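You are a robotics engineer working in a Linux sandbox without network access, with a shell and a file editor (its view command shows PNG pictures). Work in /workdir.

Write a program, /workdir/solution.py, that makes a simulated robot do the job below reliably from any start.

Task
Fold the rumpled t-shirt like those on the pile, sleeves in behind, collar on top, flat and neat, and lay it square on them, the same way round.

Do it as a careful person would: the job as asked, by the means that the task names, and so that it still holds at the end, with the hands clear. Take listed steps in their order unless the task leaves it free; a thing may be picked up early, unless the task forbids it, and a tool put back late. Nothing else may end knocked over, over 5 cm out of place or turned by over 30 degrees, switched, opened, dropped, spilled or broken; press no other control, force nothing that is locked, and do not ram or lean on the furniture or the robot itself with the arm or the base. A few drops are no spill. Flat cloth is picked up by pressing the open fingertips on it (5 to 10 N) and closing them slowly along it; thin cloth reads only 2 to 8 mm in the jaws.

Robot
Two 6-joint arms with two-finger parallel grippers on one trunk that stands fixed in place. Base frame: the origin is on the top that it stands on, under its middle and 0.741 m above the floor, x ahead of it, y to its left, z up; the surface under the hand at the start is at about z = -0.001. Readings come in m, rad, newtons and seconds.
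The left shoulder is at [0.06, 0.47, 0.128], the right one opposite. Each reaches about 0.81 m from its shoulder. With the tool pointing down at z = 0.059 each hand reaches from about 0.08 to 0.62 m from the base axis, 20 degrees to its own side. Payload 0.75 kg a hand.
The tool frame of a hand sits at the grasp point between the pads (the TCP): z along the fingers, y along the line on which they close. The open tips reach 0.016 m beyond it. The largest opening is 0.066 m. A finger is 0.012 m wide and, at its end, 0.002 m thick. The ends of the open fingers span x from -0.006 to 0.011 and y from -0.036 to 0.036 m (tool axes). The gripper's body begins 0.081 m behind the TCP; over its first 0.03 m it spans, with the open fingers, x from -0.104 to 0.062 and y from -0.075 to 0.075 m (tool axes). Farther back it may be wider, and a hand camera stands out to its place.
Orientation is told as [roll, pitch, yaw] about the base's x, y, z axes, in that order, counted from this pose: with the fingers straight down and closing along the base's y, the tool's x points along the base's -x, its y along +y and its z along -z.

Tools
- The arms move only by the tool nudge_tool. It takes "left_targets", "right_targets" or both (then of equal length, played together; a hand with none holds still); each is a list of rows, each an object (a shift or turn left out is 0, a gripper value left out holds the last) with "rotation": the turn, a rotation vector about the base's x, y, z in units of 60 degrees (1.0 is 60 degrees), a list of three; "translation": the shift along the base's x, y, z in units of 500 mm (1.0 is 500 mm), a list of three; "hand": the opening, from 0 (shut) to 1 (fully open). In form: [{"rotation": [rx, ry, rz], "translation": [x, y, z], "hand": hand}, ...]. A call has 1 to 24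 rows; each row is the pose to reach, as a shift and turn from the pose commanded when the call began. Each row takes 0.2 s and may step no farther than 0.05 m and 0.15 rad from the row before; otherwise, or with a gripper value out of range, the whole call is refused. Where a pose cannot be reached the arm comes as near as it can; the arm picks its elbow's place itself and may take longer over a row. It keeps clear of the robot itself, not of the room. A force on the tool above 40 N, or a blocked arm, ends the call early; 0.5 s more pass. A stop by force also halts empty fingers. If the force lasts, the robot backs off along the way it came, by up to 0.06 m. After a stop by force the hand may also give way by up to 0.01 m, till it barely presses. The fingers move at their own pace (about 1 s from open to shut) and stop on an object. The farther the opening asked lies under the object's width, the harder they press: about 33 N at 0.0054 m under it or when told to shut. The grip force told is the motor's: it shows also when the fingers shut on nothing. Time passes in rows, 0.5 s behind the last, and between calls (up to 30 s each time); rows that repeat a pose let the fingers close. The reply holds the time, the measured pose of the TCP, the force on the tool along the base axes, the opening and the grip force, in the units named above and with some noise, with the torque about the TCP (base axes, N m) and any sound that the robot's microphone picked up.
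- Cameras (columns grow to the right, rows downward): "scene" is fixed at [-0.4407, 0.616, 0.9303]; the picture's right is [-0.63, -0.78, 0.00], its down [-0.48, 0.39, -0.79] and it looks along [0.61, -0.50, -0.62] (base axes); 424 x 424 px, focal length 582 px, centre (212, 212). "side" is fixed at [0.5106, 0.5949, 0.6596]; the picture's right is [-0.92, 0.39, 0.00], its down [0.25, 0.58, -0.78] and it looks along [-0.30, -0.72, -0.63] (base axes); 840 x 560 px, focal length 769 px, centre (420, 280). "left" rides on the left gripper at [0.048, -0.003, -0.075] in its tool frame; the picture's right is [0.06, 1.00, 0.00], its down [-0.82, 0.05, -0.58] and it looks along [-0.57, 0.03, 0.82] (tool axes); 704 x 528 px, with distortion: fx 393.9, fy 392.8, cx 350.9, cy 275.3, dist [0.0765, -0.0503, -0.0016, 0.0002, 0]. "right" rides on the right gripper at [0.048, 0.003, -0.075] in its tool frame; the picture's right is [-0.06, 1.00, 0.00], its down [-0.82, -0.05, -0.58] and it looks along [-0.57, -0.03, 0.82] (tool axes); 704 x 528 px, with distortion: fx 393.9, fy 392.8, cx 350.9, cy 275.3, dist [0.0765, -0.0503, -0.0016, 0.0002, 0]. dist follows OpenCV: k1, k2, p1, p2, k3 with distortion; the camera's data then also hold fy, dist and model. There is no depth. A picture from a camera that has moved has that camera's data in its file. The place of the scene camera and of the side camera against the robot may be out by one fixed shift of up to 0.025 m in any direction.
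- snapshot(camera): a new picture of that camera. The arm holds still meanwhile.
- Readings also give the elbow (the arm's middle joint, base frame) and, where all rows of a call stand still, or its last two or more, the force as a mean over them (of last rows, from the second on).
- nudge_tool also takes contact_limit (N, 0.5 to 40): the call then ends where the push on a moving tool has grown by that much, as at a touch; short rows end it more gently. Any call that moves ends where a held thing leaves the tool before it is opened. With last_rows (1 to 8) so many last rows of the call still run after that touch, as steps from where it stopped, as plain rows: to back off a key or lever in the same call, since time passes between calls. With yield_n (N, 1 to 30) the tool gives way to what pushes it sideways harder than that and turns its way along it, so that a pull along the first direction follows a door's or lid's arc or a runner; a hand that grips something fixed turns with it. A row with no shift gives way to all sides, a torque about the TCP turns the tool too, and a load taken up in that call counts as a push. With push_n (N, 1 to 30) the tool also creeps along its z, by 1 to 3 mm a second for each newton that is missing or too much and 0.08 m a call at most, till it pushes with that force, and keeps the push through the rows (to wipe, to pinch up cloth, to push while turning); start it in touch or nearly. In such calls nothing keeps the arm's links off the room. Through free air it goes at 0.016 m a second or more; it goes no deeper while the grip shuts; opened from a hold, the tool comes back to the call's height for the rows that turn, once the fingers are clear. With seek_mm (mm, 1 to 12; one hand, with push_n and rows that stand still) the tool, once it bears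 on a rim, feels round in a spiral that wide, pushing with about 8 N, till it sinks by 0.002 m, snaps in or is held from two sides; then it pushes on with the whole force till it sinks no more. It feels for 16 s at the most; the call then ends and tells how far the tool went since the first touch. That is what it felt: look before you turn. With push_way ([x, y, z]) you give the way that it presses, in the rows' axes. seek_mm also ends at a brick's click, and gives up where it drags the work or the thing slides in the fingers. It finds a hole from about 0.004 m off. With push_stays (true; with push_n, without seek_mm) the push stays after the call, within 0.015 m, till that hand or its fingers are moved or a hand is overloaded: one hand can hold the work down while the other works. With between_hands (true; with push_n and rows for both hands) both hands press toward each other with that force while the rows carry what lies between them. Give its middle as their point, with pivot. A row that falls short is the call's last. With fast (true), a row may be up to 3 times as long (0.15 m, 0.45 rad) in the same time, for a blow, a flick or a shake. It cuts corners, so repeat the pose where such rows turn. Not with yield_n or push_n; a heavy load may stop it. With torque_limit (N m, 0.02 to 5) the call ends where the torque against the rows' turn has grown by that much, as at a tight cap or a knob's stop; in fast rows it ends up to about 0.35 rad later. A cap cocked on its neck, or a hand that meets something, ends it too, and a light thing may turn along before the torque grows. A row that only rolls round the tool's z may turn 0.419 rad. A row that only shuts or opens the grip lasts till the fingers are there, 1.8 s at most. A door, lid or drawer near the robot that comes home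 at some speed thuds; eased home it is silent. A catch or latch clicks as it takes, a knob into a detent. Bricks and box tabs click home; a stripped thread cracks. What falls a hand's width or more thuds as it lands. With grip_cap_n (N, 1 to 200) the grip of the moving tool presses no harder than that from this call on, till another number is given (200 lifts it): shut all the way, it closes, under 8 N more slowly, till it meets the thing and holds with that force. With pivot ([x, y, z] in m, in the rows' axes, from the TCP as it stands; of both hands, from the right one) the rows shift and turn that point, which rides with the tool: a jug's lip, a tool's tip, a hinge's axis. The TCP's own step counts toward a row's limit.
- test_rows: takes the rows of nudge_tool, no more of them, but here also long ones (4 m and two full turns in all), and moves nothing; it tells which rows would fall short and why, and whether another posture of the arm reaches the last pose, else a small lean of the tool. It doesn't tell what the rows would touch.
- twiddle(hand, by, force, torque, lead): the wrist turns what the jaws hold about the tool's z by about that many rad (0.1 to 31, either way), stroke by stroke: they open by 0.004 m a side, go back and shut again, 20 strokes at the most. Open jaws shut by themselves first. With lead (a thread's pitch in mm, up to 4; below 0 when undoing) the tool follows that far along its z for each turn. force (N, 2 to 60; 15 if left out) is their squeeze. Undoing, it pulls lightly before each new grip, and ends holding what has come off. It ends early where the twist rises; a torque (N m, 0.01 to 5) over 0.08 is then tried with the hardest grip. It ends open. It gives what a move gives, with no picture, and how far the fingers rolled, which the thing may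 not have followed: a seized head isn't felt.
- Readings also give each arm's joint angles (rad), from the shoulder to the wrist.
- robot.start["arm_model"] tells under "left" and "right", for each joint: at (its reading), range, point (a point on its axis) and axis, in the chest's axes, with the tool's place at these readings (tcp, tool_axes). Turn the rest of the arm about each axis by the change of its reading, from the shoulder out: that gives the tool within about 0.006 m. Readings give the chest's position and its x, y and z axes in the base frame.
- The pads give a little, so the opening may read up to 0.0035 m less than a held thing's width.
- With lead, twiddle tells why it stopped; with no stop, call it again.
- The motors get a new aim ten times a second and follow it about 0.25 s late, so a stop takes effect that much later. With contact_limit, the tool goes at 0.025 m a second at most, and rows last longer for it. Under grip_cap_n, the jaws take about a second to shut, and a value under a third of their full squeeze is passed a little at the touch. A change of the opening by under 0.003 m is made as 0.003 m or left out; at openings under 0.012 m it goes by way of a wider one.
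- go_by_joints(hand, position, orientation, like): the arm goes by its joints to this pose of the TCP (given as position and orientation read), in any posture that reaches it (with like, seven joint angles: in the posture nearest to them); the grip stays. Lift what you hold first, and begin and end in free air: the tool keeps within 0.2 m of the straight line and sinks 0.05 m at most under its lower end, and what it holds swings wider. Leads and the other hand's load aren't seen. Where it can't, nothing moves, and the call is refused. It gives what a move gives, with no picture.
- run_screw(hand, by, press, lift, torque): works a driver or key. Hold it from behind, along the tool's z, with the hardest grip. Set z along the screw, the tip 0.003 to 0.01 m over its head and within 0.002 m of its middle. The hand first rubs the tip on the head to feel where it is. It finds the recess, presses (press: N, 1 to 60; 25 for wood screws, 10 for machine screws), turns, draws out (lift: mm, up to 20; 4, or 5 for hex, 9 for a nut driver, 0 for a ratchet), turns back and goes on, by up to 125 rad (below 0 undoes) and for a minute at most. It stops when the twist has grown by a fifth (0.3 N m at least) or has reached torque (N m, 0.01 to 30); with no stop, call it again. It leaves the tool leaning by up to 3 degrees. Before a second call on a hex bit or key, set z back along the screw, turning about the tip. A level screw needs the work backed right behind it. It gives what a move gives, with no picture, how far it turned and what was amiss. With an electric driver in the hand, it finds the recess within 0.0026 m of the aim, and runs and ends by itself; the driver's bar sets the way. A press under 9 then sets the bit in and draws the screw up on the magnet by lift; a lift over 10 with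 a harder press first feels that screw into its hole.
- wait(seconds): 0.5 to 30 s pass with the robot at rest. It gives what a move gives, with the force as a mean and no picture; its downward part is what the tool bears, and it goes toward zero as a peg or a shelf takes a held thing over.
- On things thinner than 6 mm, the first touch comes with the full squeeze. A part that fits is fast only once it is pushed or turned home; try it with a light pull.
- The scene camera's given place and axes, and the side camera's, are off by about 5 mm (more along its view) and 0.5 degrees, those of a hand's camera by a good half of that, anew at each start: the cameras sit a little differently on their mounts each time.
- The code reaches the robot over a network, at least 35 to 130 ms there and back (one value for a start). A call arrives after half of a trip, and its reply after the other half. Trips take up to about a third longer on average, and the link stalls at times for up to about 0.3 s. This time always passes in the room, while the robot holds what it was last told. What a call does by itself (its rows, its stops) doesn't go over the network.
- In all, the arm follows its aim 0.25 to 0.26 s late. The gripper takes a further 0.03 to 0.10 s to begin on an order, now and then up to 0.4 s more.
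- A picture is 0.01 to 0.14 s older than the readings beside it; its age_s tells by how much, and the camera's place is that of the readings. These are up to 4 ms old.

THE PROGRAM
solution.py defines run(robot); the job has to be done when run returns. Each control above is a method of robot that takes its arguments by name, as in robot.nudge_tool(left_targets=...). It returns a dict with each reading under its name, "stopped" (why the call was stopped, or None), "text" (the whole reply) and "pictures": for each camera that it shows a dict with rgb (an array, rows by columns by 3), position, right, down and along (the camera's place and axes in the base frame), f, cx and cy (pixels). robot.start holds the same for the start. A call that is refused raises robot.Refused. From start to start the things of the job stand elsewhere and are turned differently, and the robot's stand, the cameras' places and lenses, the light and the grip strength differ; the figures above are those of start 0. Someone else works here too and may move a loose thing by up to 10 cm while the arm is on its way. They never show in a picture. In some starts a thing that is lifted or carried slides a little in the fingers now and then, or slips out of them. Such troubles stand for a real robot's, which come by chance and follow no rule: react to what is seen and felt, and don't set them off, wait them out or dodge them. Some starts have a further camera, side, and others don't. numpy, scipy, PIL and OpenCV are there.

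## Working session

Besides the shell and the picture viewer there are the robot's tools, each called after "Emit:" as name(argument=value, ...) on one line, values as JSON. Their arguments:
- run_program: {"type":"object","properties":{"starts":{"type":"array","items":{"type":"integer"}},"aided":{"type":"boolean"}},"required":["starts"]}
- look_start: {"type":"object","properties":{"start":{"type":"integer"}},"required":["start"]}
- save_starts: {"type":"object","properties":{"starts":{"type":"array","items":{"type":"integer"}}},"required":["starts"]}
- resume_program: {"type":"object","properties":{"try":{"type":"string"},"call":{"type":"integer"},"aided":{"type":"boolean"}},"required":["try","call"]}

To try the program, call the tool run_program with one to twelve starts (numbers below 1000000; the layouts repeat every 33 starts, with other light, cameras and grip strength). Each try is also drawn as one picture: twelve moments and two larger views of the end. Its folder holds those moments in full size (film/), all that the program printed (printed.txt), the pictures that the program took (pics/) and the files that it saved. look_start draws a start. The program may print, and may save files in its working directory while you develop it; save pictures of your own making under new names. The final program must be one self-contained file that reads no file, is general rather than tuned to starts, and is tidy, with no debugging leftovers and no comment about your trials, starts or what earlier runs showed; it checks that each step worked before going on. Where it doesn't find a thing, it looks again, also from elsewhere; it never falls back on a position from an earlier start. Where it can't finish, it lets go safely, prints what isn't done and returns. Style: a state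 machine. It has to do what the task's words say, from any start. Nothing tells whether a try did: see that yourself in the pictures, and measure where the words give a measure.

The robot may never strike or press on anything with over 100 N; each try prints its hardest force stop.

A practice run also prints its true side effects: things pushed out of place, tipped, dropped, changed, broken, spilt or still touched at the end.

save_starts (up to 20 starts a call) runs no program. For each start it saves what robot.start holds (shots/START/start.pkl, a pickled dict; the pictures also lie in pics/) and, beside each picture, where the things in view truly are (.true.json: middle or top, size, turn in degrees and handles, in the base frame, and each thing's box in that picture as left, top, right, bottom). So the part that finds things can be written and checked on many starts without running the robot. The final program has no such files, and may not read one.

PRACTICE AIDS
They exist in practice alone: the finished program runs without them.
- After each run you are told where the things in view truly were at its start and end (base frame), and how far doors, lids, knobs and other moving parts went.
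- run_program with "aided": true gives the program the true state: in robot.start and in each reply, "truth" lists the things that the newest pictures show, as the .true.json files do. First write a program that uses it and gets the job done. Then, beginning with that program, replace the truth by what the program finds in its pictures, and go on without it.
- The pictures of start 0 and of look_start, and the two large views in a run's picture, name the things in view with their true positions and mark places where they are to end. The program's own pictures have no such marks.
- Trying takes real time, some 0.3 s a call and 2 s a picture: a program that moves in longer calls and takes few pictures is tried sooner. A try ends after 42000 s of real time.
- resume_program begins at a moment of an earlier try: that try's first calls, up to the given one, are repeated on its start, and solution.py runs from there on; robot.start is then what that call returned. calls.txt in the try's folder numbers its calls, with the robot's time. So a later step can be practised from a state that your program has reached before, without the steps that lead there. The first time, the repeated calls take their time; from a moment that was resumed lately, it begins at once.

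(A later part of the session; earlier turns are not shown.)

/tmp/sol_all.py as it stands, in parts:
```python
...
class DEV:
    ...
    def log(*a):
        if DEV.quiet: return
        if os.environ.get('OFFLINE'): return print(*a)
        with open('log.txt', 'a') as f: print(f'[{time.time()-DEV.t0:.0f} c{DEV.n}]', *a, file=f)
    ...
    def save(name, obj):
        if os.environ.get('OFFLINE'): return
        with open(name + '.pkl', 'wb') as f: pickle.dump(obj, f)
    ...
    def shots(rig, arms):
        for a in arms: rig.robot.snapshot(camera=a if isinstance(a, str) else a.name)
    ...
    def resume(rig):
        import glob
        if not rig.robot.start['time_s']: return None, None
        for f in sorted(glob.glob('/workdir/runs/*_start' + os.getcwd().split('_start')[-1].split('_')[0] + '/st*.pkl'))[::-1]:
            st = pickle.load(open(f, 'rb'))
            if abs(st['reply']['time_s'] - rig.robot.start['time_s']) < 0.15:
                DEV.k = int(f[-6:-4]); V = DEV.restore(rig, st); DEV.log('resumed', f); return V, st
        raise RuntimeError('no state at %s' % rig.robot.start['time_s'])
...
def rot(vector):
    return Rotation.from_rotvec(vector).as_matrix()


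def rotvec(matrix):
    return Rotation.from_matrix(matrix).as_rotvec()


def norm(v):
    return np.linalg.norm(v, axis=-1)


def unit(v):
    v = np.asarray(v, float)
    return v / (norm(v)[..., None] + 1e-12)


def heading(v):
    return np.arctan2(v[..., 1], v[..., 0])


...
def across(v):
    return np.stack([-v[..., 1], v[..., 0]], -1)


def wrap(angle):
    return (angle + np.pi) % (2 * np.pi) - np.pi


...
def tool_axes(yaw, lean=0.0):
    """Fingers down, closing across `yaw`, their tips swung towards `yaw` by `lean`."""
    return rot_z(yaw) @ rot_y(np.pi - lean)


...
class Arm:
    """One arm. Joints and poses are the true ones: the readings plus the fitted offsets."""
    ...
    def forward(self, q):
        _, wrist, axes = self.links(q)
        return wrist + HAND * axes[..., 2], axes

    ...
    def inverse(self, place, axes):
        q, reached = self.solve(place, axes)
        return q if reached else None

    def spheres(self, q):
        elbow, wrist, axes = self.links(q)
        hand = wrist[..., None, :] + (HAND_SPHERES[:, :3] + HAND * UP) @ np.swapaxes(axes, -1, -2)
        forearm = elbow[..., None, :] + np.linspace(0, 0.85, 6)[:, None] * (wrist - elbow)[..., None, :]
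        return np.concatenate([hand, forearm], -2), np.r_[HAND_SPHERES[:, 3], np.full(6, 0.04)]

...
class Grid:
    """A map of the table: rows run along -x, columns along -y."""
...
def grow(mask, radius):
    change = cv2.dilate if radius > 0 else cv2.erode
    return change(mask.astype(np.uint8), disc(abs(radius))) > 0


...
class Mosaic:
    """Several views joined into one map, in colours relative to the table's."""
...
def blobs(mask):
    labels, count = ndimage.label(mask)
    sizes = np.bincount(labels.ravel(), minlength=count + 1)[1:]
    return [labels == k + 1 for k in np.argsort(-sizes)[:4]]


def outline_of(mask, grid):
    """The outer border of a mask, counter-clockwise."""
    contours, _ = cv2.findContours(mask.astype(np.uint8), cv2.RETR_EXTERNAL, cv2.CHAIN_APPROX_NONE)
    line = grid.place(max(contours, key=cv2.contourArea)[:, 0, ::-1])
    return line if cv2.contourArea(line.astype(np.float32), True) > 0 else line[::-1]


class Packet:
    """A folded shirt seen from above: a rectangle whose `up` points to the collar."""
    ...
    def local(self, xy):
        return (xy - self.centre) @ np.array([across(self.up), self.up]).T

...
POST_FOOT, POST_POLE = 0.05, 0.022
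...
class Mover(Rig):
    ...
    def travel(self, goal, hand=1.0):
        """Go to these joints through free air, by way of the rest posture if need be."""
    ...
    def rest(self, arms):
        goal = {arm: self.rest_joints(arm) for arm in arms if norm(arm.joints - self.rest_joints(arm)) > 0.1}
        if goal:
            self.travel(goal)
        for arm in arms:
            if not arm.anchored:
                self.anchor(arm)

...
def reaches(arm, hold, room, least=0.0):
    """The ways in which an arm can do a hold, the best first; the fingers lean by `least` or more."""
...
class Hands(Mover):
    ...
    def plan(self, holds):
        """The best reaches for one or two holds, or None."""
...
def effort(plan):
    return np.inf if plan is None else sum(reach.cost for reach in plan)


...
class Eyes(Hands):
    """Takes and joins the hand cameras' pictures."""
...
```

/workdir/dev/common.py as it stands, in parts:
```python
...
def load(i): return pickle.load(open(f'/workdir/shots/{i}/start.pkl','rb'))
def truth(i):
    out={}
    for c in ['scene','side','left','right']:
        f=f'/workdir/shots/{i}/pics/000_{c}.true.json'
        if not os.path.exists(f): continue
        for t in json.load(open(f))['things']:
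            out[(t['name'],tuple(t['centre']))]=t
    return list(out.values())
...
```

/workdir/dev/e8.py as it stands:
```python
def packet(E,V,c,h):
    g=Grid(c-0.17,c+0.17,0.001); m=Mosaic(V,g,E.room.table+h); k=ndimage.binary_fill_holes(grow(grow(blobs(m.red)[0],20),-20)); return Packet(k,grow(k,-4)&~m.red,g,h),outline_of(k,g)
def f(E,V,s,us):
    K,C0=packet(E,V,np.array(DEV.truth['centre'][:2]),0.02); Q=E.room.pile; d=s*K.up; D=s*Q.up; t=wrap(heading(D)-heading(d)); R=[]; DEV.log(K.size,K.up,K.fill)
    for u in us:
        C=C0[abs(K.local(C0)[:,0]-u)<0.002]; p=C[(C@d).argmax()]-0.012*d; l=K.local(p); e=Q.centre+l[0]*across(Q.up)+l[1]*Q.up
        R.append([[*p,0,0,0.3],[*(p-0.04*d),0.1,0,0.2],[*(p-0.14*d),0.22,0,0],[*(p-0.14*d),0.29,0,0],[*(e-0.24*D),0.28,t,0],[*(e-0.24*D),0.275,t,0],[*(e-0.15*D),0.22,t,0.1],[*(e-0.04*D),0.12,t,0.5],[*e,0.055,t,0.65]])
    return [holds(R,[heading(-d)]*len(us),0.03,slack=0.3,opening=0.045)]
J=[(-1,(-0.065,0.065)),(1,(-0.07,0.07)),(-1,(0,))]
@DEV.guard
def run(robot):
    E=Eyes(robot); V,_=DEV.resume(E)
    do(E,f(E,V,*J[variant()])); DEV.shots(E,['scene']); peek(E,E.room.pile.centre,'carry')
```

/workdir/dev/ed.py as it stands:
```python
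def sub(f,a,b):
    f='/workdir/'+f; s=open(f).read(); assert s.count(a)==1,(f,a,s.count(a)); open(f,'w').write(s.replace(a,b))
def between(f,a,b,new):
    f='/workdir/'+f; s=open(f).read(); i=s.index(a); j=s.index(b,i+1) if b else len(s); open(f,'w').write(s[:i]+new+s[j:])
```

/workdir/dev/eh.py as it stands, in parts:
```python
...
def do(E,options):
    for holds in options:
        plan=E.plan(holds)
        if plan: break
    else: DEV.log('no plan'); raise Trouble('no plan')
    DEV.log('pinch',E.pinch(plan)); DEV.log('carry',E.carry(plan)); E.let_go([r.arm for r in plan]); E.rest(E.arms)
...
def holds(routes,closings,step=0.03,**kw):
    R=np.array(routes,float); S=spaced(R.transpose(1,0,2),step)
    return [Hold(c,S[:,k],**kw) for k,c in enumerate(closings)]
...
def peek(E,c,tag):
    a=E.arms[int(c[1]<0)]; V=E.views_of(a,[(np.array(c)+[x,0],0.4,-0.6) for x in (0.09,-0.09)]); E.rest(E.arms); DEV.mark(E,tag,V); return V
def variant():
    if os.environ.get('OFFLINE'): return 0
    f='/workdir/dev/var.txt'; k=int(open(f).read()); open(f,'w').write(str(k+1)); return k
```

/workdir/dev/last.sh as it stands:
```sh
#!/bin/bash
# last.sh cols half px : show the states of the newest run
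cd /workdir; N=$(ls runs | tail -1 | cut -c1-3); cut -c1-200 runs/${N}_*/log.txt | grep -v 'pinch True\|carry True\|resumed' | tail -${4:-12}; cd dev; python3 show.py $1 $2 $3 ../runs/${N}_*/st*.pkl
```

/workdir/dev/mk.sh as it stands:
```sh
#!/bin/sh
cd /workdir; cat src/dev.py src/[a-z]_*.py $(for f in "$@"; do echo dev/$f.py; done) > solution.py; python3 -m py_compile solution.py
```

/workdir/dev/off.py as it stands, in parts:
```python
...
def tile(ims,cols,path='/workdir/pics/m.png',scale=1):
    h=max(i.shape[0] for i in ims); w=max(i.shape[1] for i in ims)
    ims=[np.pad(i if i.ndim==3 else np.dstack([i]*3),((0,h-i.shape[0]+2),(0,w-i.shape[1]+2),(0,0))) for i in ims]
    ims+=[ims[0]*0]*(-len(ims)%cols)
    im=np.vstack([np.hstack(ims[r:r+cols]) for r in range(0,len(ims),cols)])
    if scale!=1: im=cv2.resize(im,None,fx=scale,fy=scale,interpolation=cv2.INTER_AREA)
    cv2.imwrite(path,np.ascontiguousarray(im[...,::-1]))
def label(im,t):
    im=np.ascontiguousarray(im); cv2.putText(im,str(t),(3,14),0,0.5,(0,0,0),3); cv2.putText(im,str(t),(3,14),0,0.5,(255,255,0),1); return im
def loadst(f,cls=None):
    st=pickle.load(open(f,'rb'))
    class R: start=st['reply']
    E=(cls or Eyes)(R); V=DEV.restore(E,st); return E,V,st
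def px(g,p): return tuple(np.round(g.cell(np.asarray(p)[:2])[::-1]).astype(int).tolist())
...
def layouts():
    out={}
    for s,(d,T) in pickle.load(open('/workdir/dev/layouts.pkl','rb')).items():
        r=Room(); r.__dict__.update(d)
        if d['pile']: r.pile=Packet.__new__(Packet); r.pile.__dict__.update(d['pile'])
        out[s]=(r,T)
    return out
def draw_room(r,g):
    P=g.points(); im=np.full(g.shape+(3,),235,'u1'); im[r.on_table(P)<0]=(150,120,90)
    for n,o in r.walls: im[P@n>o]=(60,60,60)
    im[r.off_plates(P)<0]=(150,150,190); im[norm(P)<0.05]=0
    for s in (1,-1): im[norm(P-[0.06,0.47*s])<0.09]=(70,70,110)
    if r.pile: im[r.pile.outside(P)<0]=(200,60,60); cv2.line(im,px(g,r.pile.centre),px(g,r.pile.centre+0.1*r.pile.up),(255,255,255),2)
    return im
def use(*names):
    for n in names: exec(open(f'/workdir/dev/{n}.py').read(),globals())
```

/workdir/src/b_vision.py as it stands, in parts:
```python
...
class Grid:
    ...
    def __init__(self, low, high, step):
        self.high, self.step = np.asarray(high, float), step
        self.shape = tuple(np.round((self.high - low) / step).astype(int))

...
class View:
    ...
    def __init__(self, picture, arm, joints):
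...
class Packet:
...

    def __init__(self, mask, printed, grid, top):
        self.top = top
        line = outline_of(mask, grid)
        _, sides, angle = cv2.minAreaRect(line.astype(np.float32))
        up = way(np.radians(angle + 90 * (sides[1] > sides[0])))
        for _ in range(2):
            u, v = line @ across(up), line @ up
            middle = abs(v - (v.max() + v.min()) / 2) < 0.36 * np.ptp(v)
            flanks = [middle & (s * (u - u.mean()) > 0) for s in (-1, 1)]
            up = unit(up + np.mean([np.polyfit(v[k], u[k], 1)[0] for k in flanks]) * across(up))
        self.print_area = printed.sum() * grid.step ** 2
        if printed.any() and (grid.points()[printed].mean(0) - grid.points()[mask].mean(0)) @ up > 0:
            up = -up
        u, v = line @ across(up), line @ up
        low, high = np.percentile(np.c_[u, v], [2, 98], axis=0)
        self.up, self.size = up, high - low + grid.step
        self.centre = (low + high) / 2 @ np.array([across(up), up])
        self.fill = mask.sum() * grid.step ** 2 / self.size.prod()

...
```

```bash
cd /workdir && cat dev/show.py dev/e7.py dev/mont.py; ls runs | tr '\n' ' '; du -sh runs; df -h . | tail -1; ls runs/024_start28 runs/024_start28/film; nproc
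```

```text
from off import *
# show.py cols halfsize pixels files...
cols,half,n=int(sys.argv[1]),float(sys.argv[2]),int(sys.argv[3]); ims=[]
for f in sys.argv[4:]:
    E,V,st=loadst(f)
    if not V: continue
    g=Grid(*WORK_AREA,0.006); m=Mosaic(V,g,E.room.table); P=g.points(); k=m.red&(E.room.pile.outside(P)>0.03); k=blobs(k)[0] if k.any() else k
    h=0.004
    if k.sum()<200: c=E.room.pile.centre; h=0.05
    else: c=(P[k].max(0)+P[k].min(0))/2
    g=Grid(c-half,c+half,2*half/n); m=Mosaic(V,g,E.room.table+h); im=np.clip(m.colour*220,0,255).astype('u1'); draw_truth(im,g,st['truth'])
    ims.append(label(im,f.split('runs/')[-1].replace('_start',' s').replace('.pkl','')+' '+st['tag']))
tile(ims,cols)
def look(E,c,tag):
    c=np.array(c); V=[]
    for a in E.arms:
        V+=E.views_of(a,[(c+[0.08,0.12*a.side],0.46,-0.6),(c+[-0.08,0.12*a.side],0.46,-0.6)])
    E.rest(E.arms); DEV.mark(E,tag,V); return V
def do(E,options):
    for holds in options:
        plan=E.plan(holds)
        if plan: break
    else: DEV.log('no plan'); raise Trouble('no plan')
    DEV.log('pinch',E.pinch(plan)); DEV.log('carry',E.carry(plan)); E.let_go([r.arm for r in plan]); E.rest(E.arms)
def pair(a,b,states,cl=np.pi/2):
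    S=spaced(states); out=[]
    for s,p in ((1,a),(-1,b)):
        out.append(Hold(p,states[0][3]+cl,np.array([[*(np.array([x,y])+s*w/2*way(t)),z,t-states[0][3]] for x,y,z,t,w in S])))
    return out
def lay(end,d,drop):
    end,d=np.array(end),np.array(d)
    return [at(end-(drop+0.08)*d,drop+0.04)]*4+[at(end-(drop-0.08)*d,drop-0.04),at(end-0.05*d,0.06),at(end,0.022)]
def run(robot):
    robot=DEV.Spy(robot); E=Eyes(robot); V=E.survey(); DEV.mark(E,'survey',V)
    if E.room.pile.up[0]<0: return
    T=DEV.truth; c=np.array(T['centre'][:2]); k=np.array(T['own_corners'][3][:2])
    g=Grid(c-0.2,c+0.2,0.002); L=outline_of(blobs(Mosaic(V,g,E.room.table+0.004).red_in_all)[0],g)
    d=unit(k-c); L=L[norm(L-k)<0.03]; k=L[(L@d).argmax()]; p=k-0.01*d
    t=wrap(np.pi/2-heading(d))
    do(E,([Hold(p,heading(d)+np.pi/2,spaced([[*p,0,0],[*(p-0.03*d),0.15,0],[0.25,0.1,0.54,t]]+[[*q,t] for q in lay([X,Y],[0,1],0.5)]))] for X,Y in ((0.36,0.42),(0.33,0.46),(0.3,0.5))))
    look(E,[0.33,0.18],'strip')
    K=np.array(DEV.truth['own_corners'])[:,:2]; i=2; d=unit(K[3]-K[i]); a,b=K[3]-0.015*d,K[i]+0.015*d
    m=(a+b)/2; w=norm(a-b); t=heading(d); DEV.log('far',norm(K-K[3])); W=max(w,0.43)
    do(E,(pair(a,b,[[*m,0,t,w],[*m,0.1,t,w],[0.25,0.15,0.34,np.pi/2,W]]+[[*q,np.pi/2,W] for q in lay([X,0.15],[1,0],0.3)]) for X in (0.47,0.44,0.41)))
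    look(E,[0.33,0.15],'sleeves')
    K=np.array(DEV.truth['own_corners'])[:,:2]; K=K[:2][np.argsort(-K[:2,1])]; c=np.array(DEV.truth['centre'][:2]); a,b=K+0.024*unit(c-K)
    m=(a+b)/2; w=norm(a-b); t=heading(a-b); W=0.275
    do(E,(pair(a,b,[[*m,0,t,w],[*(m+[0.05,0]),0.12,t,w],[0.27,0.18,0.44,np.pi/2,W]]+[[*q,np.pi/2,W] for q in lay([X,Y],[1,0],0.4)]) for X in (0.52,0.49,0.46) for Y in (0.16,0.2,0.24)))
    look(E,[0.3,0.18],'hem')
import sys,cv2,numpy as np,os
# mont.py out cols width files...
out,cols,w=sys.argv[1],int(sys.argv[2]),int(sys.argv[3]); ims=[]
for f in sys.argv[4:]:
    im=cv2.imread(f)
    if im is None: continue
    im=cv2.resize(im,(w,int(im.shape[0]*w/im.shape[1])),interpolation=cv2.INTER_AREA if im.shape[1]>w else cv2.INTER_CUBIC)
    t=f.replace('runs/','').replace('pics/','').replace('start','s').replace('.png','').replace('.jpg','')
    cv2.putText(im,t,(3,14),0,0.45,(0,0,0),3);cv2.putText(im,t,(3,14),0,0.45,(0,255,255),1); ims.append(im)
rows=[]
for r in range(0,len(ims),cols):
    R=ims[r:r+cols]; h=max(i.shape[0] for i in R)
    R=[np.pad(i,((0,h-i.shape[0]),(0,0),(0,0))) for i in R]; R+=[R[0]*0]*(cols-len(R)); rows.append(np.hstack(R))
cv2.imwrite(out,np.vstack(rows))
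003_start6 004_start17 004_start18 004_start5 004_start6 005_start13 005_start17 005_start18 005_start5 005_start6 005_start9 006_start17 006_start6 007_start0 007_start1 007_start10 007_start11 007_start2 007_start3 007_start4 007_start5 007_start6 007_start7 007_start8 007_start9 008_start0 008_start22 008_start27 008_start32 008_start6 008_start8 009_start12 009_start13 009_start14 009_start15 009_start16 009_start17 009_start18 009_start19 009_start20 009_start21 009_start23 009_start24 010_start25 010_start26 010_start28 010_start29 010_start30 010_start31 011_start0 011_start1 011_start16 011_start21 011_start22 011_start25 011_start26 011_start28 011_start32 011_start6 011_start8 011_start9 012_start9 013_start28 014_start28 015_start28 016_start28 017_start28 018_start28 019_start28 020_start28 021_start28 022_start28 023_start28 024_start28 1.5G	runs
/dev/vda        252G  3.1G   79G   4% /
runs/024_start28:
calls.txt
film
film.png
log.txt
moves.txt
pics
printed.txt
solution.py
st07.pkl

runs/024_start28/film:
00_337s.png
01_337s.png
02_337s.png
03_355s.png
04_355s.png
05_355s.png
06_355s.png
07_355s.png
08_355s.png
09_371s.png
10_371s.png
11_371s.png
2
```

View /workdir/start0/pics/000_side.png

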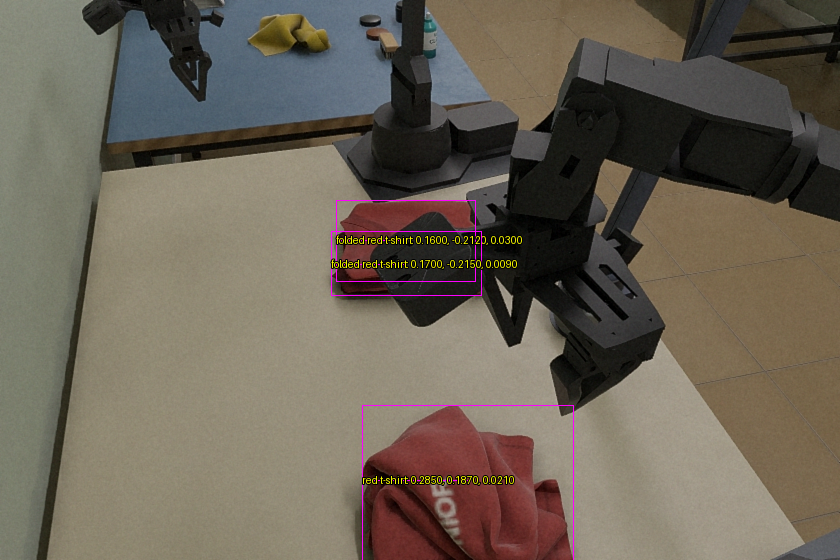

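```bash
cd /workdir/dev && cat > /tmp/p.py <<'E'
from ed import *
sub('src/b_vision.py','def __init__(self, mask, printed, grid, top):\n        self.top = top','def __init__(self, mask, printed, grid, top, roughly_up=None):\n        self.top = top')
sub('src/b_vision.py','''(sides[1] > sides[0])))
''','''(sides[1] > sides[0])))
        if roughly_up is not None:
            up = max((up, -up, across(up), -across(up)), key=lambda axis: axis @ roughly_up)
''')
sub('src/b_vision.py','if printed.any() and (grid','if roughly_up is None and printed.any() and (grid')
sub('dev/e8.py','~m.red,g,h)','~m.red,g,h,np.array([1.,0]))')
E
python3 - < /tmp/p.py
python3 - <<'E'
import off; off.use('eh','e8')
from off import *
E,V,st=loadst('/workdir/runs/024_start28/st07.pkl')
print(E.room.pile.__dict__, st['truth'], E.room.edges, E.room.walls)
for j in J:
    for h in f(E,V,*j):
        p=E.plan(h); print(j,effort(p),[x.track[[0,-1]] for x in h],[[len(reaches(a,x,E.room)) for a in E.arms] for x in h])
E
python3 show.py 1 0.2 500 ../runs/024_start28/st07.pkl
```

```text
{'top': np.float64(0.03699023810783149), 'print_area': np.float64(0.004), 'up': array([ 0.965, -0.263]), 'size': array([0.182, 0.217]), 'centre': array([ 0.247, -0.244]), 'fill': np.float64(0.9317746444300598)} {'name': 'red t-shirt', 'centre': [0.456, 0.172, 0.015], 'corners': [[0.362, 0.262, 0.022], [0.385, 0.056, 0.016], [0.571, 0.089, 0.006], [0.561, 0.264, 0.002]], 'top_z': 0.054, 'own_corners': [[0.545, 0.2, 0.011], [0.524, 0.13, 0.007], [0.441, 0.158, 0.003], [0.443, 0.205, 0.015]], 'lies_open': 0.29, 'neck': [0.57, 0.18, 0.01]} [(array([ 0.994, -0.106]), np.float64(0.6499999999999998)), (array([-0.994,  0.106]), np.float64(0.071))] [(array([ 0.994, -0.106]), np.float64(0.6499999999999998))]
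[0.217 0.205] [0.993 0.116] 0.900742326354027
(-1, (-0.065, 0.065)) inf [array([[ 0.39 ,  0.101,  0.   ,  0.   ,  0.3  ],
       [ 0.142, -0.283,  0.055, -0.383,  0.65 ]]), array([[ 0.379,  0.229,  0.   ,  0.   ,  0.3  ],
       [ 0.18 , -0.16 ,  0.055, -0.383,  0.65 ]])] [[0, 7], [3, 0]]
[0.217 0.205] [0.993 0.116] 0.900742326354027
(1, (-0.07, 0.07)) inf [array([[ 0.566,  0.119,  0.   ,  0.   ,  0.3  ],
       [ 0.312, -0.333,  0.055, -0.383,  0.65 ]]), array([[ 0.551,  0.258,  0.   ,  0.   ,  0.3  ],
       [ 0.35 , -0.198,  0.055, -0.383,  0.65 ]])] [[0, 0], [10, 0]]
[0.217 0.205] [0.993 0.116] 0.900742326354027
(-1, (0,)) inf [array([[ 0.395,  0.166,  0.   ,  0.   ,  0.3  ],
       [ 0.171, -0.225,  0.055, -0.383,  0.65 ]])] [[0, 0]]
```

View /workdir/pics/m.png

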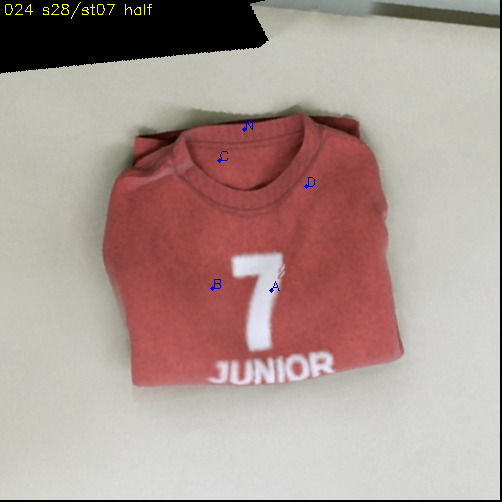

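```bash
cd /workdir/dev && cat > e8.py <<'E'
def packet(E,V,c,h):
    g=Grid(c-0.17,c+0.17,0.001); m=Mosaic(V,g,E.room.table+h); k=ndimage.binary_fill_holes(grow(grow(blobs(m.red)[0],20),-20)); return Packet(k,grow(k,-4)&~m.red,g,h,np.array([1.,0])),outline_of(k,g)
def f(E,V,s,ang):
    K,C0=packet(E,V,np.array(DEV.truth['centre'][:2]),0.015); Q=E.room.pile; d=s*K.up; D=s*Q.up; t=wrap(heading(D)-heading(d)); R=[]; H=[]; DEV.log(K.size,K.up,K.fill)
    for u in (-1,1):
        o=unit(d+u*across(d)); p=C0[(C0@o).argmax()]-0.018*o; l=K.local(p); e=Q.centre+l[0]*across(Q.up)+l[1]*Q.up; H.append(heading(-d)+u*ang)
        R.append([[*p,0,0,0.3],[*(p-0.04*d),0.1,0,0.3],[*(p-0.14*d),0.2,0,0.3],[*(p-0.16*d),0.28,0,0.3],[*(e-0.24*D),0.27,t,0.3],[*(e-0.24*D),0.265,t,0.3],[*(e-0.15*D),0.21,t,0.3],[*(e-0.04*D),0.11,t,0.5],[*e,0.055,t,0.6]])
    return [holds(R,H,0.03,slack=0.3,opening=0.04)]
J=[(-1,0.9),(1,0.9)]
@DEV.guard
def run(robot):
    E=Eyes(robot); V,_=DEV.resume(E)
    do(E,f(E,V,*J[variant()])); DEV.shots(E,['scene']); peek(E,E.room.pile.centre,'carry')
E
python3 - <<'E'
import off; off.use('eh','e8')
from off import *
E,V,st=loadst('/workdir/runs/024_start28/st07.pkl')
for j in J:
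    for h in f(E,V,*j):
        p=E.plan(h); print(j,effort(p),[[len(reaches(a,x,E.room)) for a in E.arms] for x in h])
E
echo 0 > var.txt; ./mk.sh eh e8
```

```text
[0.22  0.205] [0.993 0.117] 0.8989467228712322
(-1, 0.9) 0.7305759507953961 [[14, 0], [0, 2]]
[0.22  0.205] [0.993 0.117] 0.8989467228712322
(1, 0.9) inf [[0, 0], [1, 0]]
```

Emit:
resume_program(try="024_start28", call=195, aided=true)

```text
start 28: the program ran to its end; ended at 413 s after 20 calls; force stops 0; side effects: none; picture: runs/025_start28/film.png
truly, at the start (base frame, m): red t-shirt middle [0.245, 0.22, 0.02], its own corners (two of the hem, then the upper outer ends) [[0.197, 0.192, 0.001], [0.248, 0.226, 0.0], [0.283, 0.161, -0.001], [0.19, 0.33, 0.0]], the middle of its top edge [0.287, 0.259, 0.0], 22% lying open; folded red t-shirt middle [0.246, -0.245, 0.029], turned -105.0 degrees; folded red t-shirt middle [0.256, -0.249, 0.008], turned -108.0 degrees
truly, at the end (base frame, m): red t-shirt middle [0.231, -0.245, 0.051], its own corners (two of the hem, then the upper outer ends) [[0.362, -0.221, 0.055], [0.324, -0.331, 0.053], [0.239, -0.271, 0.044], [0.246, -0.204, 0.056]], the middle of its top edge [0.327, -0.282, 0.047], 33% lying open; folded red t-shirt middle [0.246, -0.245, 0.029], turned -105.0 degrees; folded red t-shirt middle [0.256, -0.249, 0.008], turned -108.0 degrees
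```

```bash
cd /workdir && dev/last.sh 1 0.2 500; cp pics/m.png pics/m1.png; ls runs/025_start28/pics; cut -c1-260 runs/025_start28/moves.txt | head -12; python3 dev/mont.py pics/m.png 4 400 pics/m1.png runs/025_start28/pics/*.png
```

```text
[80 c195] [0.22  0.205] [0.993 0.117] 0.8989467228712322
[327 c215] MARK 8 carry t 412.5
243_left.json
243_left.png
244_right.json
244_right.png
246_left.json
246_left.png
247_right.json
247_right.png
255_scene.json
255_scene.png
257_right.json
257_right.png
259_right.json
259_right.png
[82 c196] t 374.4 14 {} | l [0.375 0.258 0.087] err [ 0.  3. -2.] F [1.2, -0.4, 3.6] op 0.61 0.0402 0.0 | r [0.397 0.064 0.094] err [ -4.  -5. -13.] F [-10.3, -13.9, -0.7] op 0.61 0.0398 0.0
[88 c197] t 375.8 4 {} | l [0.375 0.258 0.026] err [ 0.  3. -3.] F [-0.1, -0.6, 4.2] op 0.61 0.0402 0.0 | r [0.398 0.064 0.033] err [-1. -1. -5.] F [1.8, 2.6, 3.2] op 0.61 0.0402 0.0
[106 c198] t 377.8 7 {'push_n': 5, 'push_way': [0, 0, -1]} | l [0.375 0.258 0.026] err [ 0.  3. -7.] F [0.5, 0.4, 1.5] op 0.61 0.0398 0.1 | r [0.398 0.064 0.033] err [-2. -1. -9.] F [-1.5, -3.8, 7.8] op 0.61 0.0402 1.0
[141 c201] t 380.5 1 {} | l [0.375 0.258 0.015] err [-0.  2.  4.] F [2.2, -1.4, 2.3] op 0.00 0.0059 32.9 | r [0.398 0.064 0.02 ] err [-1.  1.  1.] F [7.0, 8.5, 5.5] op 0.00 0.0047 33.0
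[197 c204] t 385.2 19 {} | l [0.491 0.112 0.287] err [ 0.  1. -4.] F [3.5, -3.0, 4.1] op 0.00 0.0055 32.9 | r [ 0.482 -0.082  0.288] err [ -0.   3. -20.] F [-0.6, -0.4, -4.4] op 0.00 0.0043 33.3
[249 c205] t 390.6 24 {} | l [ 0.186 -0.129  0.065] err [ 8.  3. -4.] F [3.6, -11.3, 2.0] op 0.00 0.0047 33.4 | r [ 0.132 -0.324  0.062] err [-2. -0.  8.] F [0.8, 1.3, 3.4] op 0.00 0.0043 33.3
[317 c206] t 397.7 4 {} | l [ 0.176 -0.104  0.14 ] err [  3.   4. -19.] F [0.0, -0.7, -5.0] op 0.30 0.0199 0.1 | r [ 0.106 -0.333  0.137] err [ 2. -2.  0.] F [1.2, -0.1, -4.1] op 0.30 0.0203 0.1
[319 c207] t 401.3 15 {} | l [0.267 0.383 0.241] err [ 4. -2.  5.] F [2.8, -3.1, 3.1] op 1.00 0.0659 0.0 | r [ 0.263 -0.378  0.24 ] err [-5. -0.  1.] F [-5.1, -0.4, -4.6] op 1.00 0.0659 0.0
[322 c211] t 407.2 17 {} | r [ 0.333 -0.241  0.314] err [ -2.  -3. -10.] F [-4.6, -2.7, -5.2] op 1.00 0.0659 0.0
[324 c213] t 408.9 5 {} | r [ 0.151 -0.242  0.313] err [ 5. -2. -3.] F [3.4, 2.4, 4.8] op 1.00 0.0659 0.1
[327 c215] t 412.5 14 {} | r [ 0.263 -0.378  0.24 ] err [-3.  2. -4.] F [-4.6, 0.2, -3.1] op 1.00 0.0659 0.1
```

View /workdir/pics/m.png

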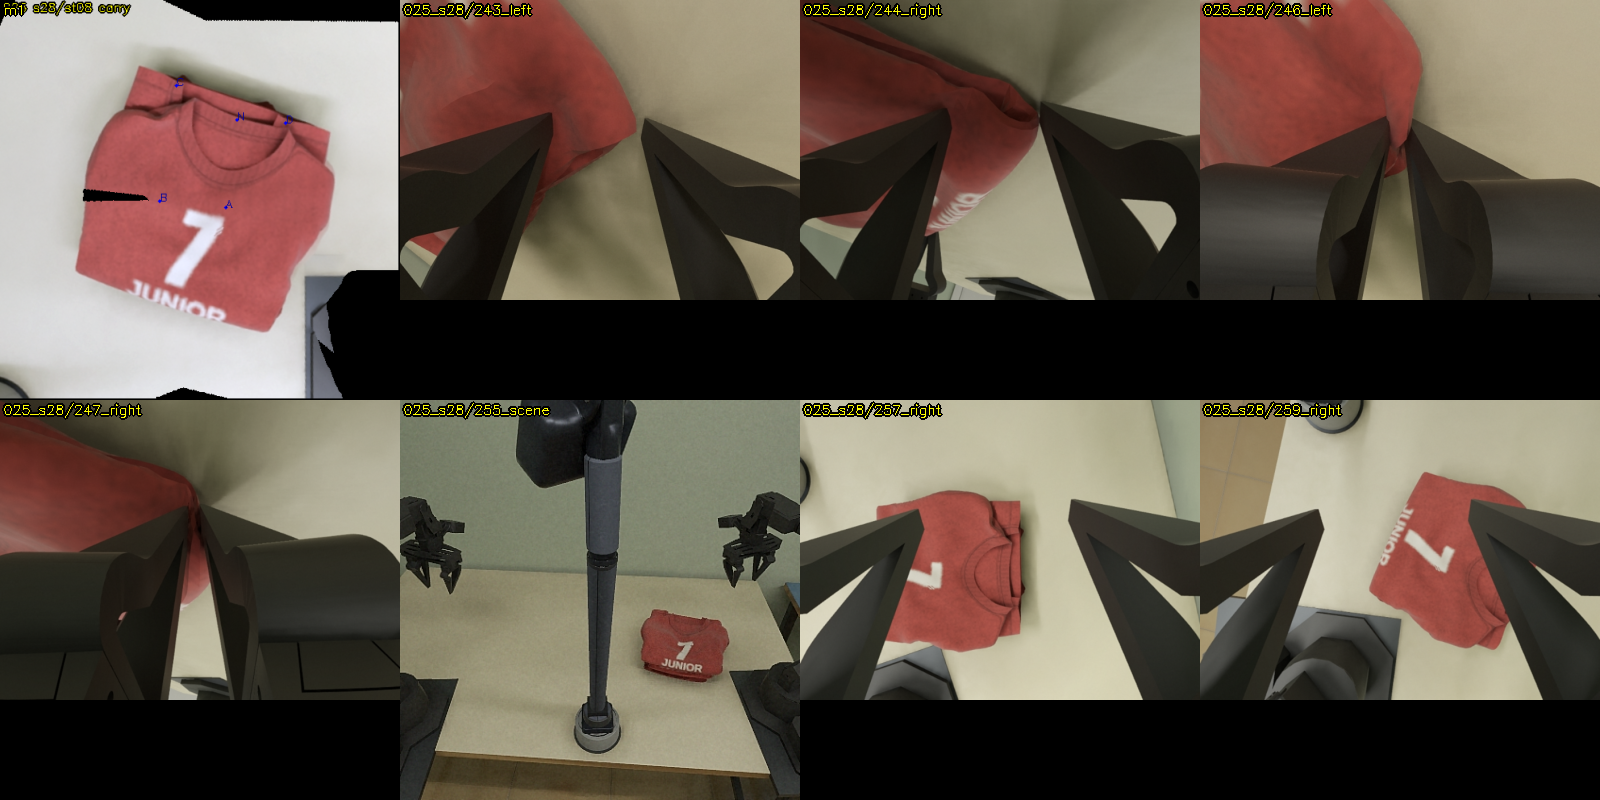

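```bash
cd /workdir && python3 - <<'E'
import cv2,pickle
im=cv2.imread('runs/025_start28/film.png'); print(im.shape)
h=im.shape[0]
cv2.imwrite('pics/m.png',im[int(h*0.5):])
print(pickle.load(open('runs/025_start28/st08.pkl','rb'))['truth'])
E
cat shots/28/pics/000_scene.true.json | tr -d ' \n' | cut -c1-1500
```

```text
(1000, 1280, 3)
{'name': 'red t-shirt', 'centre': [0.231, -0.245, 0.051], 'corners': [[0.113, -0.309, 0.057], [0.31, -0.377, 0.037], [0.379, -0.182, 0.043], [0.173, -0.12, 0.053]], 'top_z': 0.08, 'own_corners': [[0.362, -0.221, 0.055], [0.324, -0.331, 0.053], [0.239, -0.271, 0.044], [0.246, -0.204, 0.056]], 'lies_open': 0.33, 'neck': [0.327, -0.282, 0.047]}
{"time_s":0.0,"things":[{"name":"redt-shirt","centre":[0.245,0.22,0.02],"corners":[[0.136,0.192,0.013],[0.257,0.125,0.015],[0.348,0.261,0.009],[0.178,0.33,0.004]],"top_z":0.063,"own_corners":[[0.197,0.192,0.001],[0.248,0.226,0.0],[0.283,0.161,-0.001],[0.19,0.33,0.0]],"lies_open":0.22,"neck":[0.287,0.259,0.0],"box":[75,239,160,303]},{"name":"foldedredt-shirt","centre":[0.246,-0.245,0.029],"size":[0.189,0.229,0.021],"yaw":-105.0,"tilt":0,"foot_top_z":[0.019,0.04],"box":[263,230,333,296]},{"name":"foldedredt-shirt","centre":[0.256,-0.249,0.008],"size":[0.189,0.229,0.021],"yaw":-108.0,"tilt":0,"foot_top_z":[-0.004,0.021],"box":[258,236,325,300]}]}
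```

View /workdir/pics/m.png

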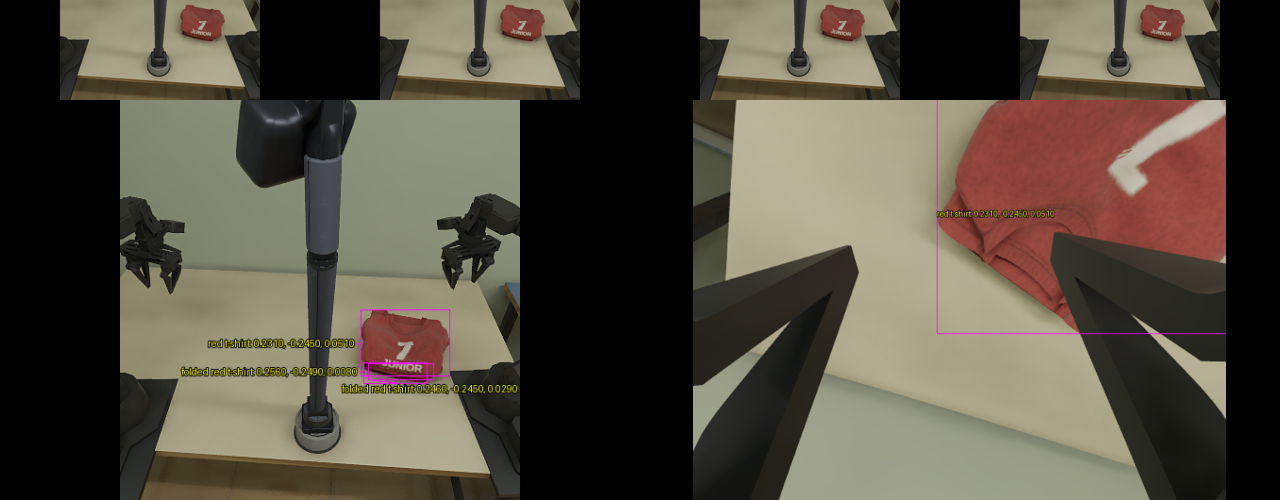

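```bash
cd /workdir/dev
python3 - <<'E'
from off import *
L=layouts(); g=Grid((-0.45,-0.62),(0.72,0.62),0.0048); ims=[]
for s,(r,T) in sorted(L.items()):
    im=draw_room(r,g)
    if T: cv2.polylines(im,[np.array([px(g,c) for c in T['corners']])],True,(255,0,0)); cv2.circle(im,px(g,T['own_corners'][3]),3,(0,0,255),-1)
    ims.append(label(im,s))
tile(ims,7)
E
```

```text
(no output)
```

View /workdir/pics/m.png

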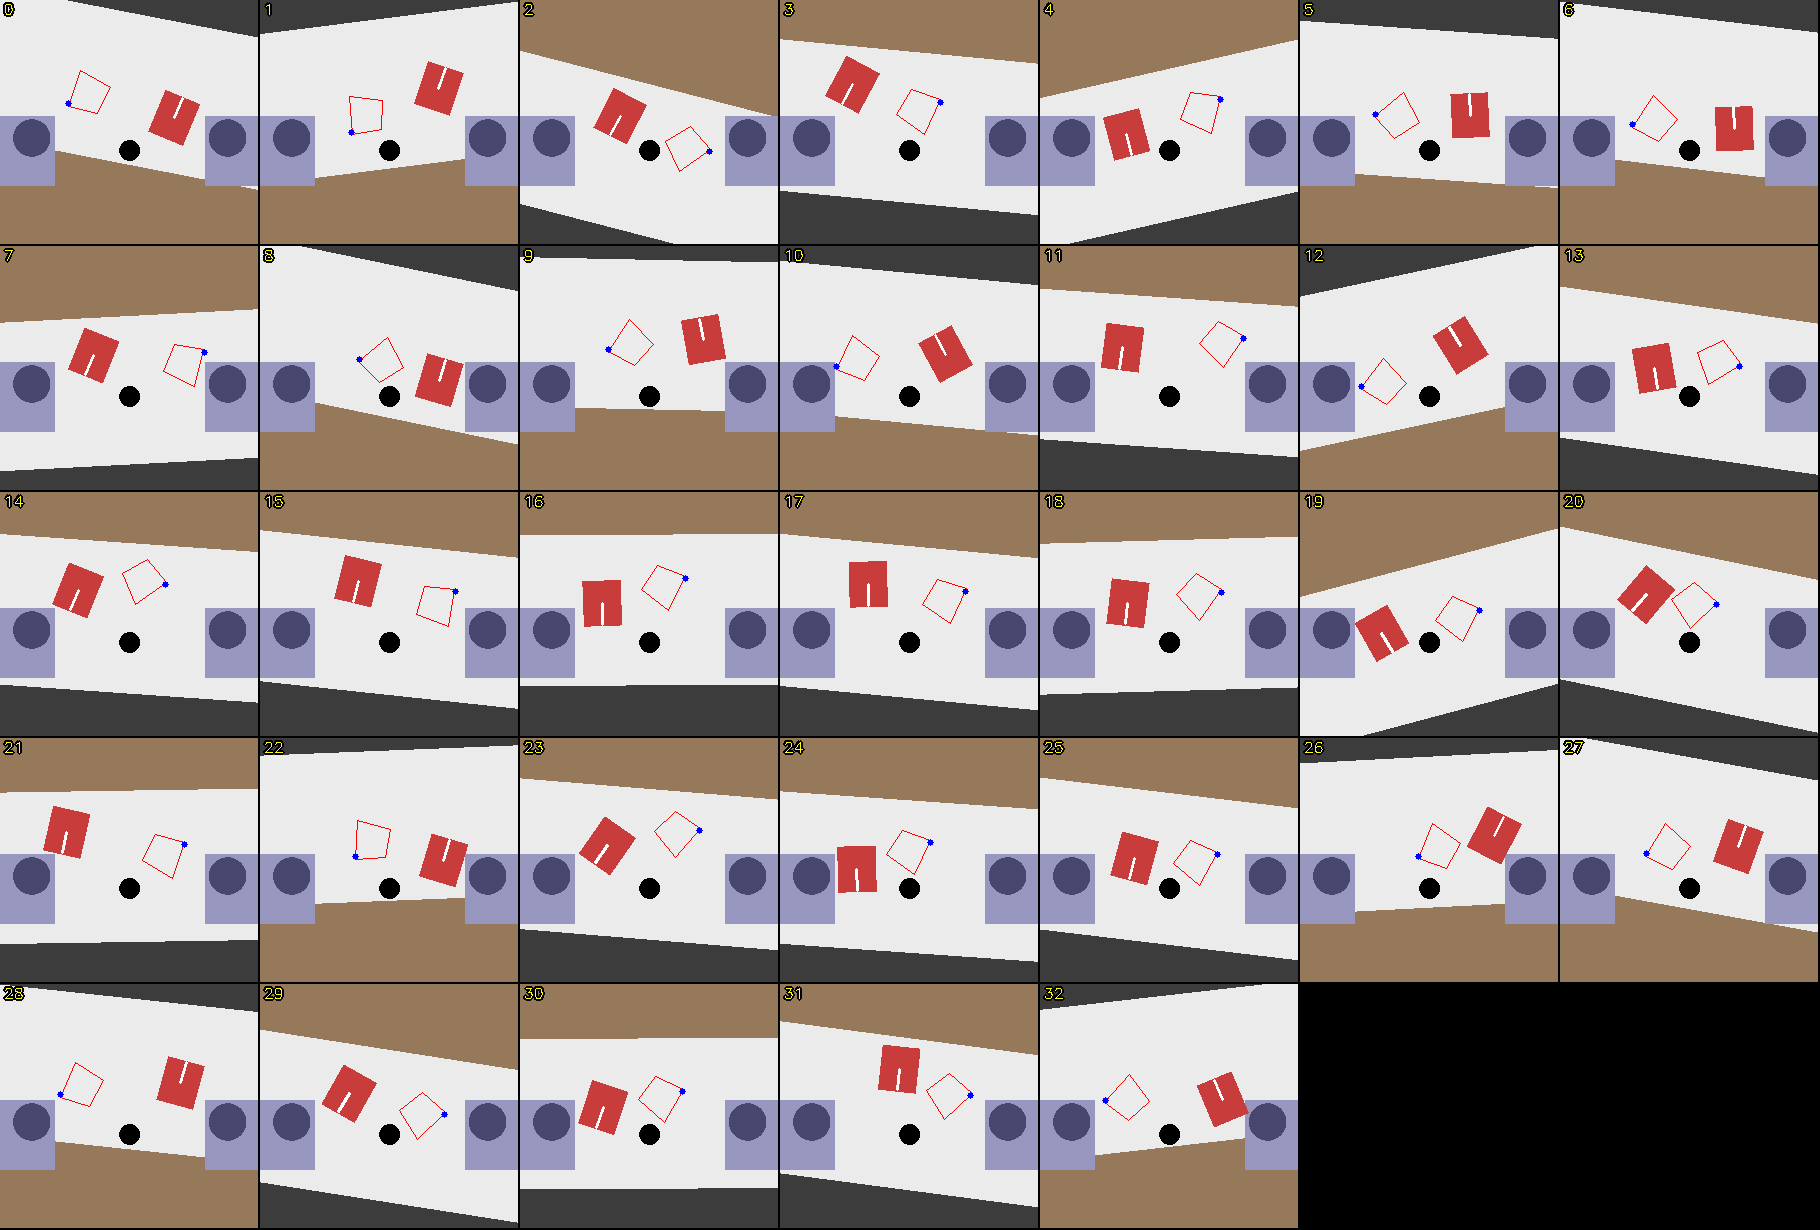

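```bash
cd /workdir/dev && cat > e9.py <<'E'
def rows(arm,qs):
    out=[]
    for q in qs:
        p,r=arm.forward(q); out.append({"translation": ((p - arm.commanded[0]) / 0.5).tolist(),"rotation": (rotvec(r @ arm.commanded[1].T) / np.radians(60)).tolist(),"hand":0.0})
    return out
@DEV.guard
def run(robot):
    E=Eyes(robot); E.rest(E.arms); a=E.left; rng=np.random.default_rng(int(os.getcwd().split('start')[-1])); out=[]
    E.travel({a:a.inverse(np.array([0.25,0.0,0.15]),tool_axes(-1.2,0.3))},hand=0.0)
    while len(out)<150:
        tip=rng.uniform([-0.05,-0.25,0.03],[0.1,0.1,0.5]); l=rng.normal(0,0.6,3)*[1,1,0]
        q=a.inverse(tip,rot(l)@tool_axes(rng.uniform(-3.1,3.1)))
        if q is None: continue
        Q=np.tile(q,(120,1)); Q[:,0]=np.linspace(-0.8,-2.0,120); c,r=a.spheres(Q); g=(norm(c[...,:2])-r-POST_POLE).min(1)
        if g.min()>-0.02 or g[0]<0.1: continue
        k=(g<0).argmax()
        if k<16 or k>110: continue
        Q=np.vstack([Q[0],Q[k-14:k+9]])
        try: t=robot.test_rows(left_targets=rows(a,Q))['text']
        except robot.Refused as e: t='REF '+str(e)
        out.append((Q,t))
    DEV.save('probe',out)
E
./mk.sh e9
```

```text
(no output)
```

Emit:
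run_program(starts=[0])

```text
start 0: the program ran to its end; ended at 26 s after 154 calls; force stops 0; side effects: none; picture: runs/026_start0/film.png
truly, at the start (base frame, m): red t-shirt middle [0.285, 0.187, 0.021], its own corners (two of the hem, then the upper outer ends) [[0.239, 0.157, 0.002], [0.288, 0.194, 0.001], [0.327, 0.131, 0.0], [0.225, 0.295, 0.001]], the middle of its top edge [0.325, 0.229, 0.001], 21% lying open; folded red t-shirt middle [0.16, -0.212, 0.03], turned -112.0 degrees; folded red t-shirt middle [0.17, -0.215, 0.009], turned -115.0 degrees
truly, at the end (base frame, m): red t-shirt middle [0.285, 0.187, 0.021], its own corners (two of the hem, then the upper outer ends) [[0.239, 0.157, 0.002], [0.288, 0.194, 0.001], [0.327, 0.131, 0.0], [0.225, 0.295, 0.001]], the middle of its top edge [0.325, 0.229, 0.001], 21% lying open; folded red t-shirt middle [0.16, -0.212, 0.03], turned -112.0 degrees; folded red t-shirt middle [0.17, -0.215, 0.009], turned -115.0 degrees
```

```bash
cd /workdir && python3 - <<'E'
import pickle,glob
o=pickle.load(open(sorted(glob.glob('runs/*/probe.pkl'))[-1],'rb'))
for Q,t in o[:4]: print(t[:700],'\n')
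E
```

```text
every row is in reach 

every row is in reach 

left hand would fall short: row 18, 19, 20, 21, 22, 23, 24 (row 18: the arm would meet the robot's body; short by 0.006 m and 0.017 rad; no clear posture reaches the last pose from here; it does with the tool turned by [-0.105, 0.175, 0.157] rad about the base axes) 

every row is in reach 
```

```bash
cd /workdir/dev && python3 - <<'E'
from off import *
import re,collections
o=pickle.load(open(sorted(glob.glob('../runs/*/probe.pkl'))[-1],'rb')); a=Arm('left',1)
why=collections.Counter(); D=collections.defaultdict(list)
for Q,t in o:
    m=re.search(r'\(row (\d+): ([^;]*);',t); c,r=a.spheres(Q); g=norm(c[...,:2])-r-POST_POLE
    why[m and m[2] or t[:40]]+=1
    if m and 'body' in m[2]:
        k=int(m[1])-1; j=g[k].argmin(); D[j].append((round(c[k,j,2],2),'%d%s'%(g[k,j]*1e3,'!'*(k<2))))
    elif 'every' in t:
        k=23; j=g[k].argmin(); D[j].append((round(c[k,j,2],2),'ok%d'%(g[k,j]*1e3)))
print(why)
for j in sorted(D): print(j,' '.join('%s:%s'%x for x in sorted(D[j])))
E
cd ..; python3 dev/mont.py pics/m.png 3 560 start0/pics/000_scene.png shots/4/pics/000_scene.png shots/19/pics/000_scene.png
```

```text
Counter({'every row is in reach': 94, "the arm would meet the robot's body": 42, 'joint 6 at its end (1 is at the shoulder)': 9, 'the arm is stretched': 3, "the arm can't take that pose from this posture": 1, 'joint 5 at its end (1 is at the shoulder)': 1})
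0 0.08:22 0.14:-1 0.17:-3 0.19:-18 0.21:ok-32 0.27:-23 0.32:ok-30 0.47:ok-37
1 0.01:0 0.12:-7 0.13:-19 0.15:-30 0.15:7 0.17:-25 0.21:-41 0.21:ok-22 0.22:-18 0.24:ok-20 0.27:ok-28 0.29:ok-39 0.33:ok-33 0.34:ok-38 0.36:ok-22 0.41:ok-28 0.41:ok-41
2 0.11:-2 0.11:-5 0.14:-20 0.15:13 0.19:-25 0.19:-5 0.2:ok-39 0.21:ok-39 0.22:ok-42 0.23:ok-13 0.27:ok-32 0.27:ok-38 0.28:ok-19 0.29:ok-29 0.34:ok-13 0.34:ok-24 0.37:ok-7 0.4:ok-36 0.42:ok-13 0.42:ok-41 0.46:ok-38 0.47:ok-26 0.5:ok-37 0.53:ok-38
3 0.11:-14 0.12:-14 0.14:-25 0.15:-22 0.15:-32 0.16:-12 0.16:-28 0.17:-31 0.17:9 0.18:19 0.2:ok-42 0.21:ok-36 0.22:ok-37 0.23:-19 0.23:ok-38 0.24:ok-39 0.25:ok-13 0.26:ok-20 0.26:ok-21 0.28:ok-38 0.29:-21 0.3:ok-40 0.32:ok-33 0.34:ok-23 0.34:ok-34 0.39:ok-28 0.41:ok-39 0.42:ok-28 0.48:ok-28 0.48:ok-37 0.49:ok-33 0.51:ok-28
4 0.12:-15 0.16:7 0.2:-14 0.22:ok-33 0.28:ok-34 0.29:ok-31 0.31:ok-17 0.32:ok-30 0.35:ok-41 0.41:ok-23
5 0.36:ok-31
6 0.12:-23 0.16:2 0.18:ok-32 0.19:ok-41 0.2:ok-11 0.22:ok-40 0.23:-30 0.25:ok-36 0.25:ok-40 0.27:ok4 0.29:ok-33 0.33:ok-37 0.35:ok-37 0.36:ok-32 0.37:ok-32 0.43:ok-23 0.45:ok-42 0.47:ok-36 0.49:ok-36 0.5:ok-36 0.5:ok-37
11 0.14:-9 0.17:ok-41 0.2:ok-37 0.22:-32 0.23:-42 0.28:ok-41 0.29:ok-35 0.3:ok-40
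12 0.18:-37 0.22:-21 0.25:ok-31 0.26:ok-31 0.32:ok-38 0.32:ok-39 0.32:ok-41 0.34:ok-36 0.35:ok-21 0.35:ok-35 0.36:ok-31 0.38:ok-38 0.39:ok-38 0.4:ok-42 0.41:ok-42
```

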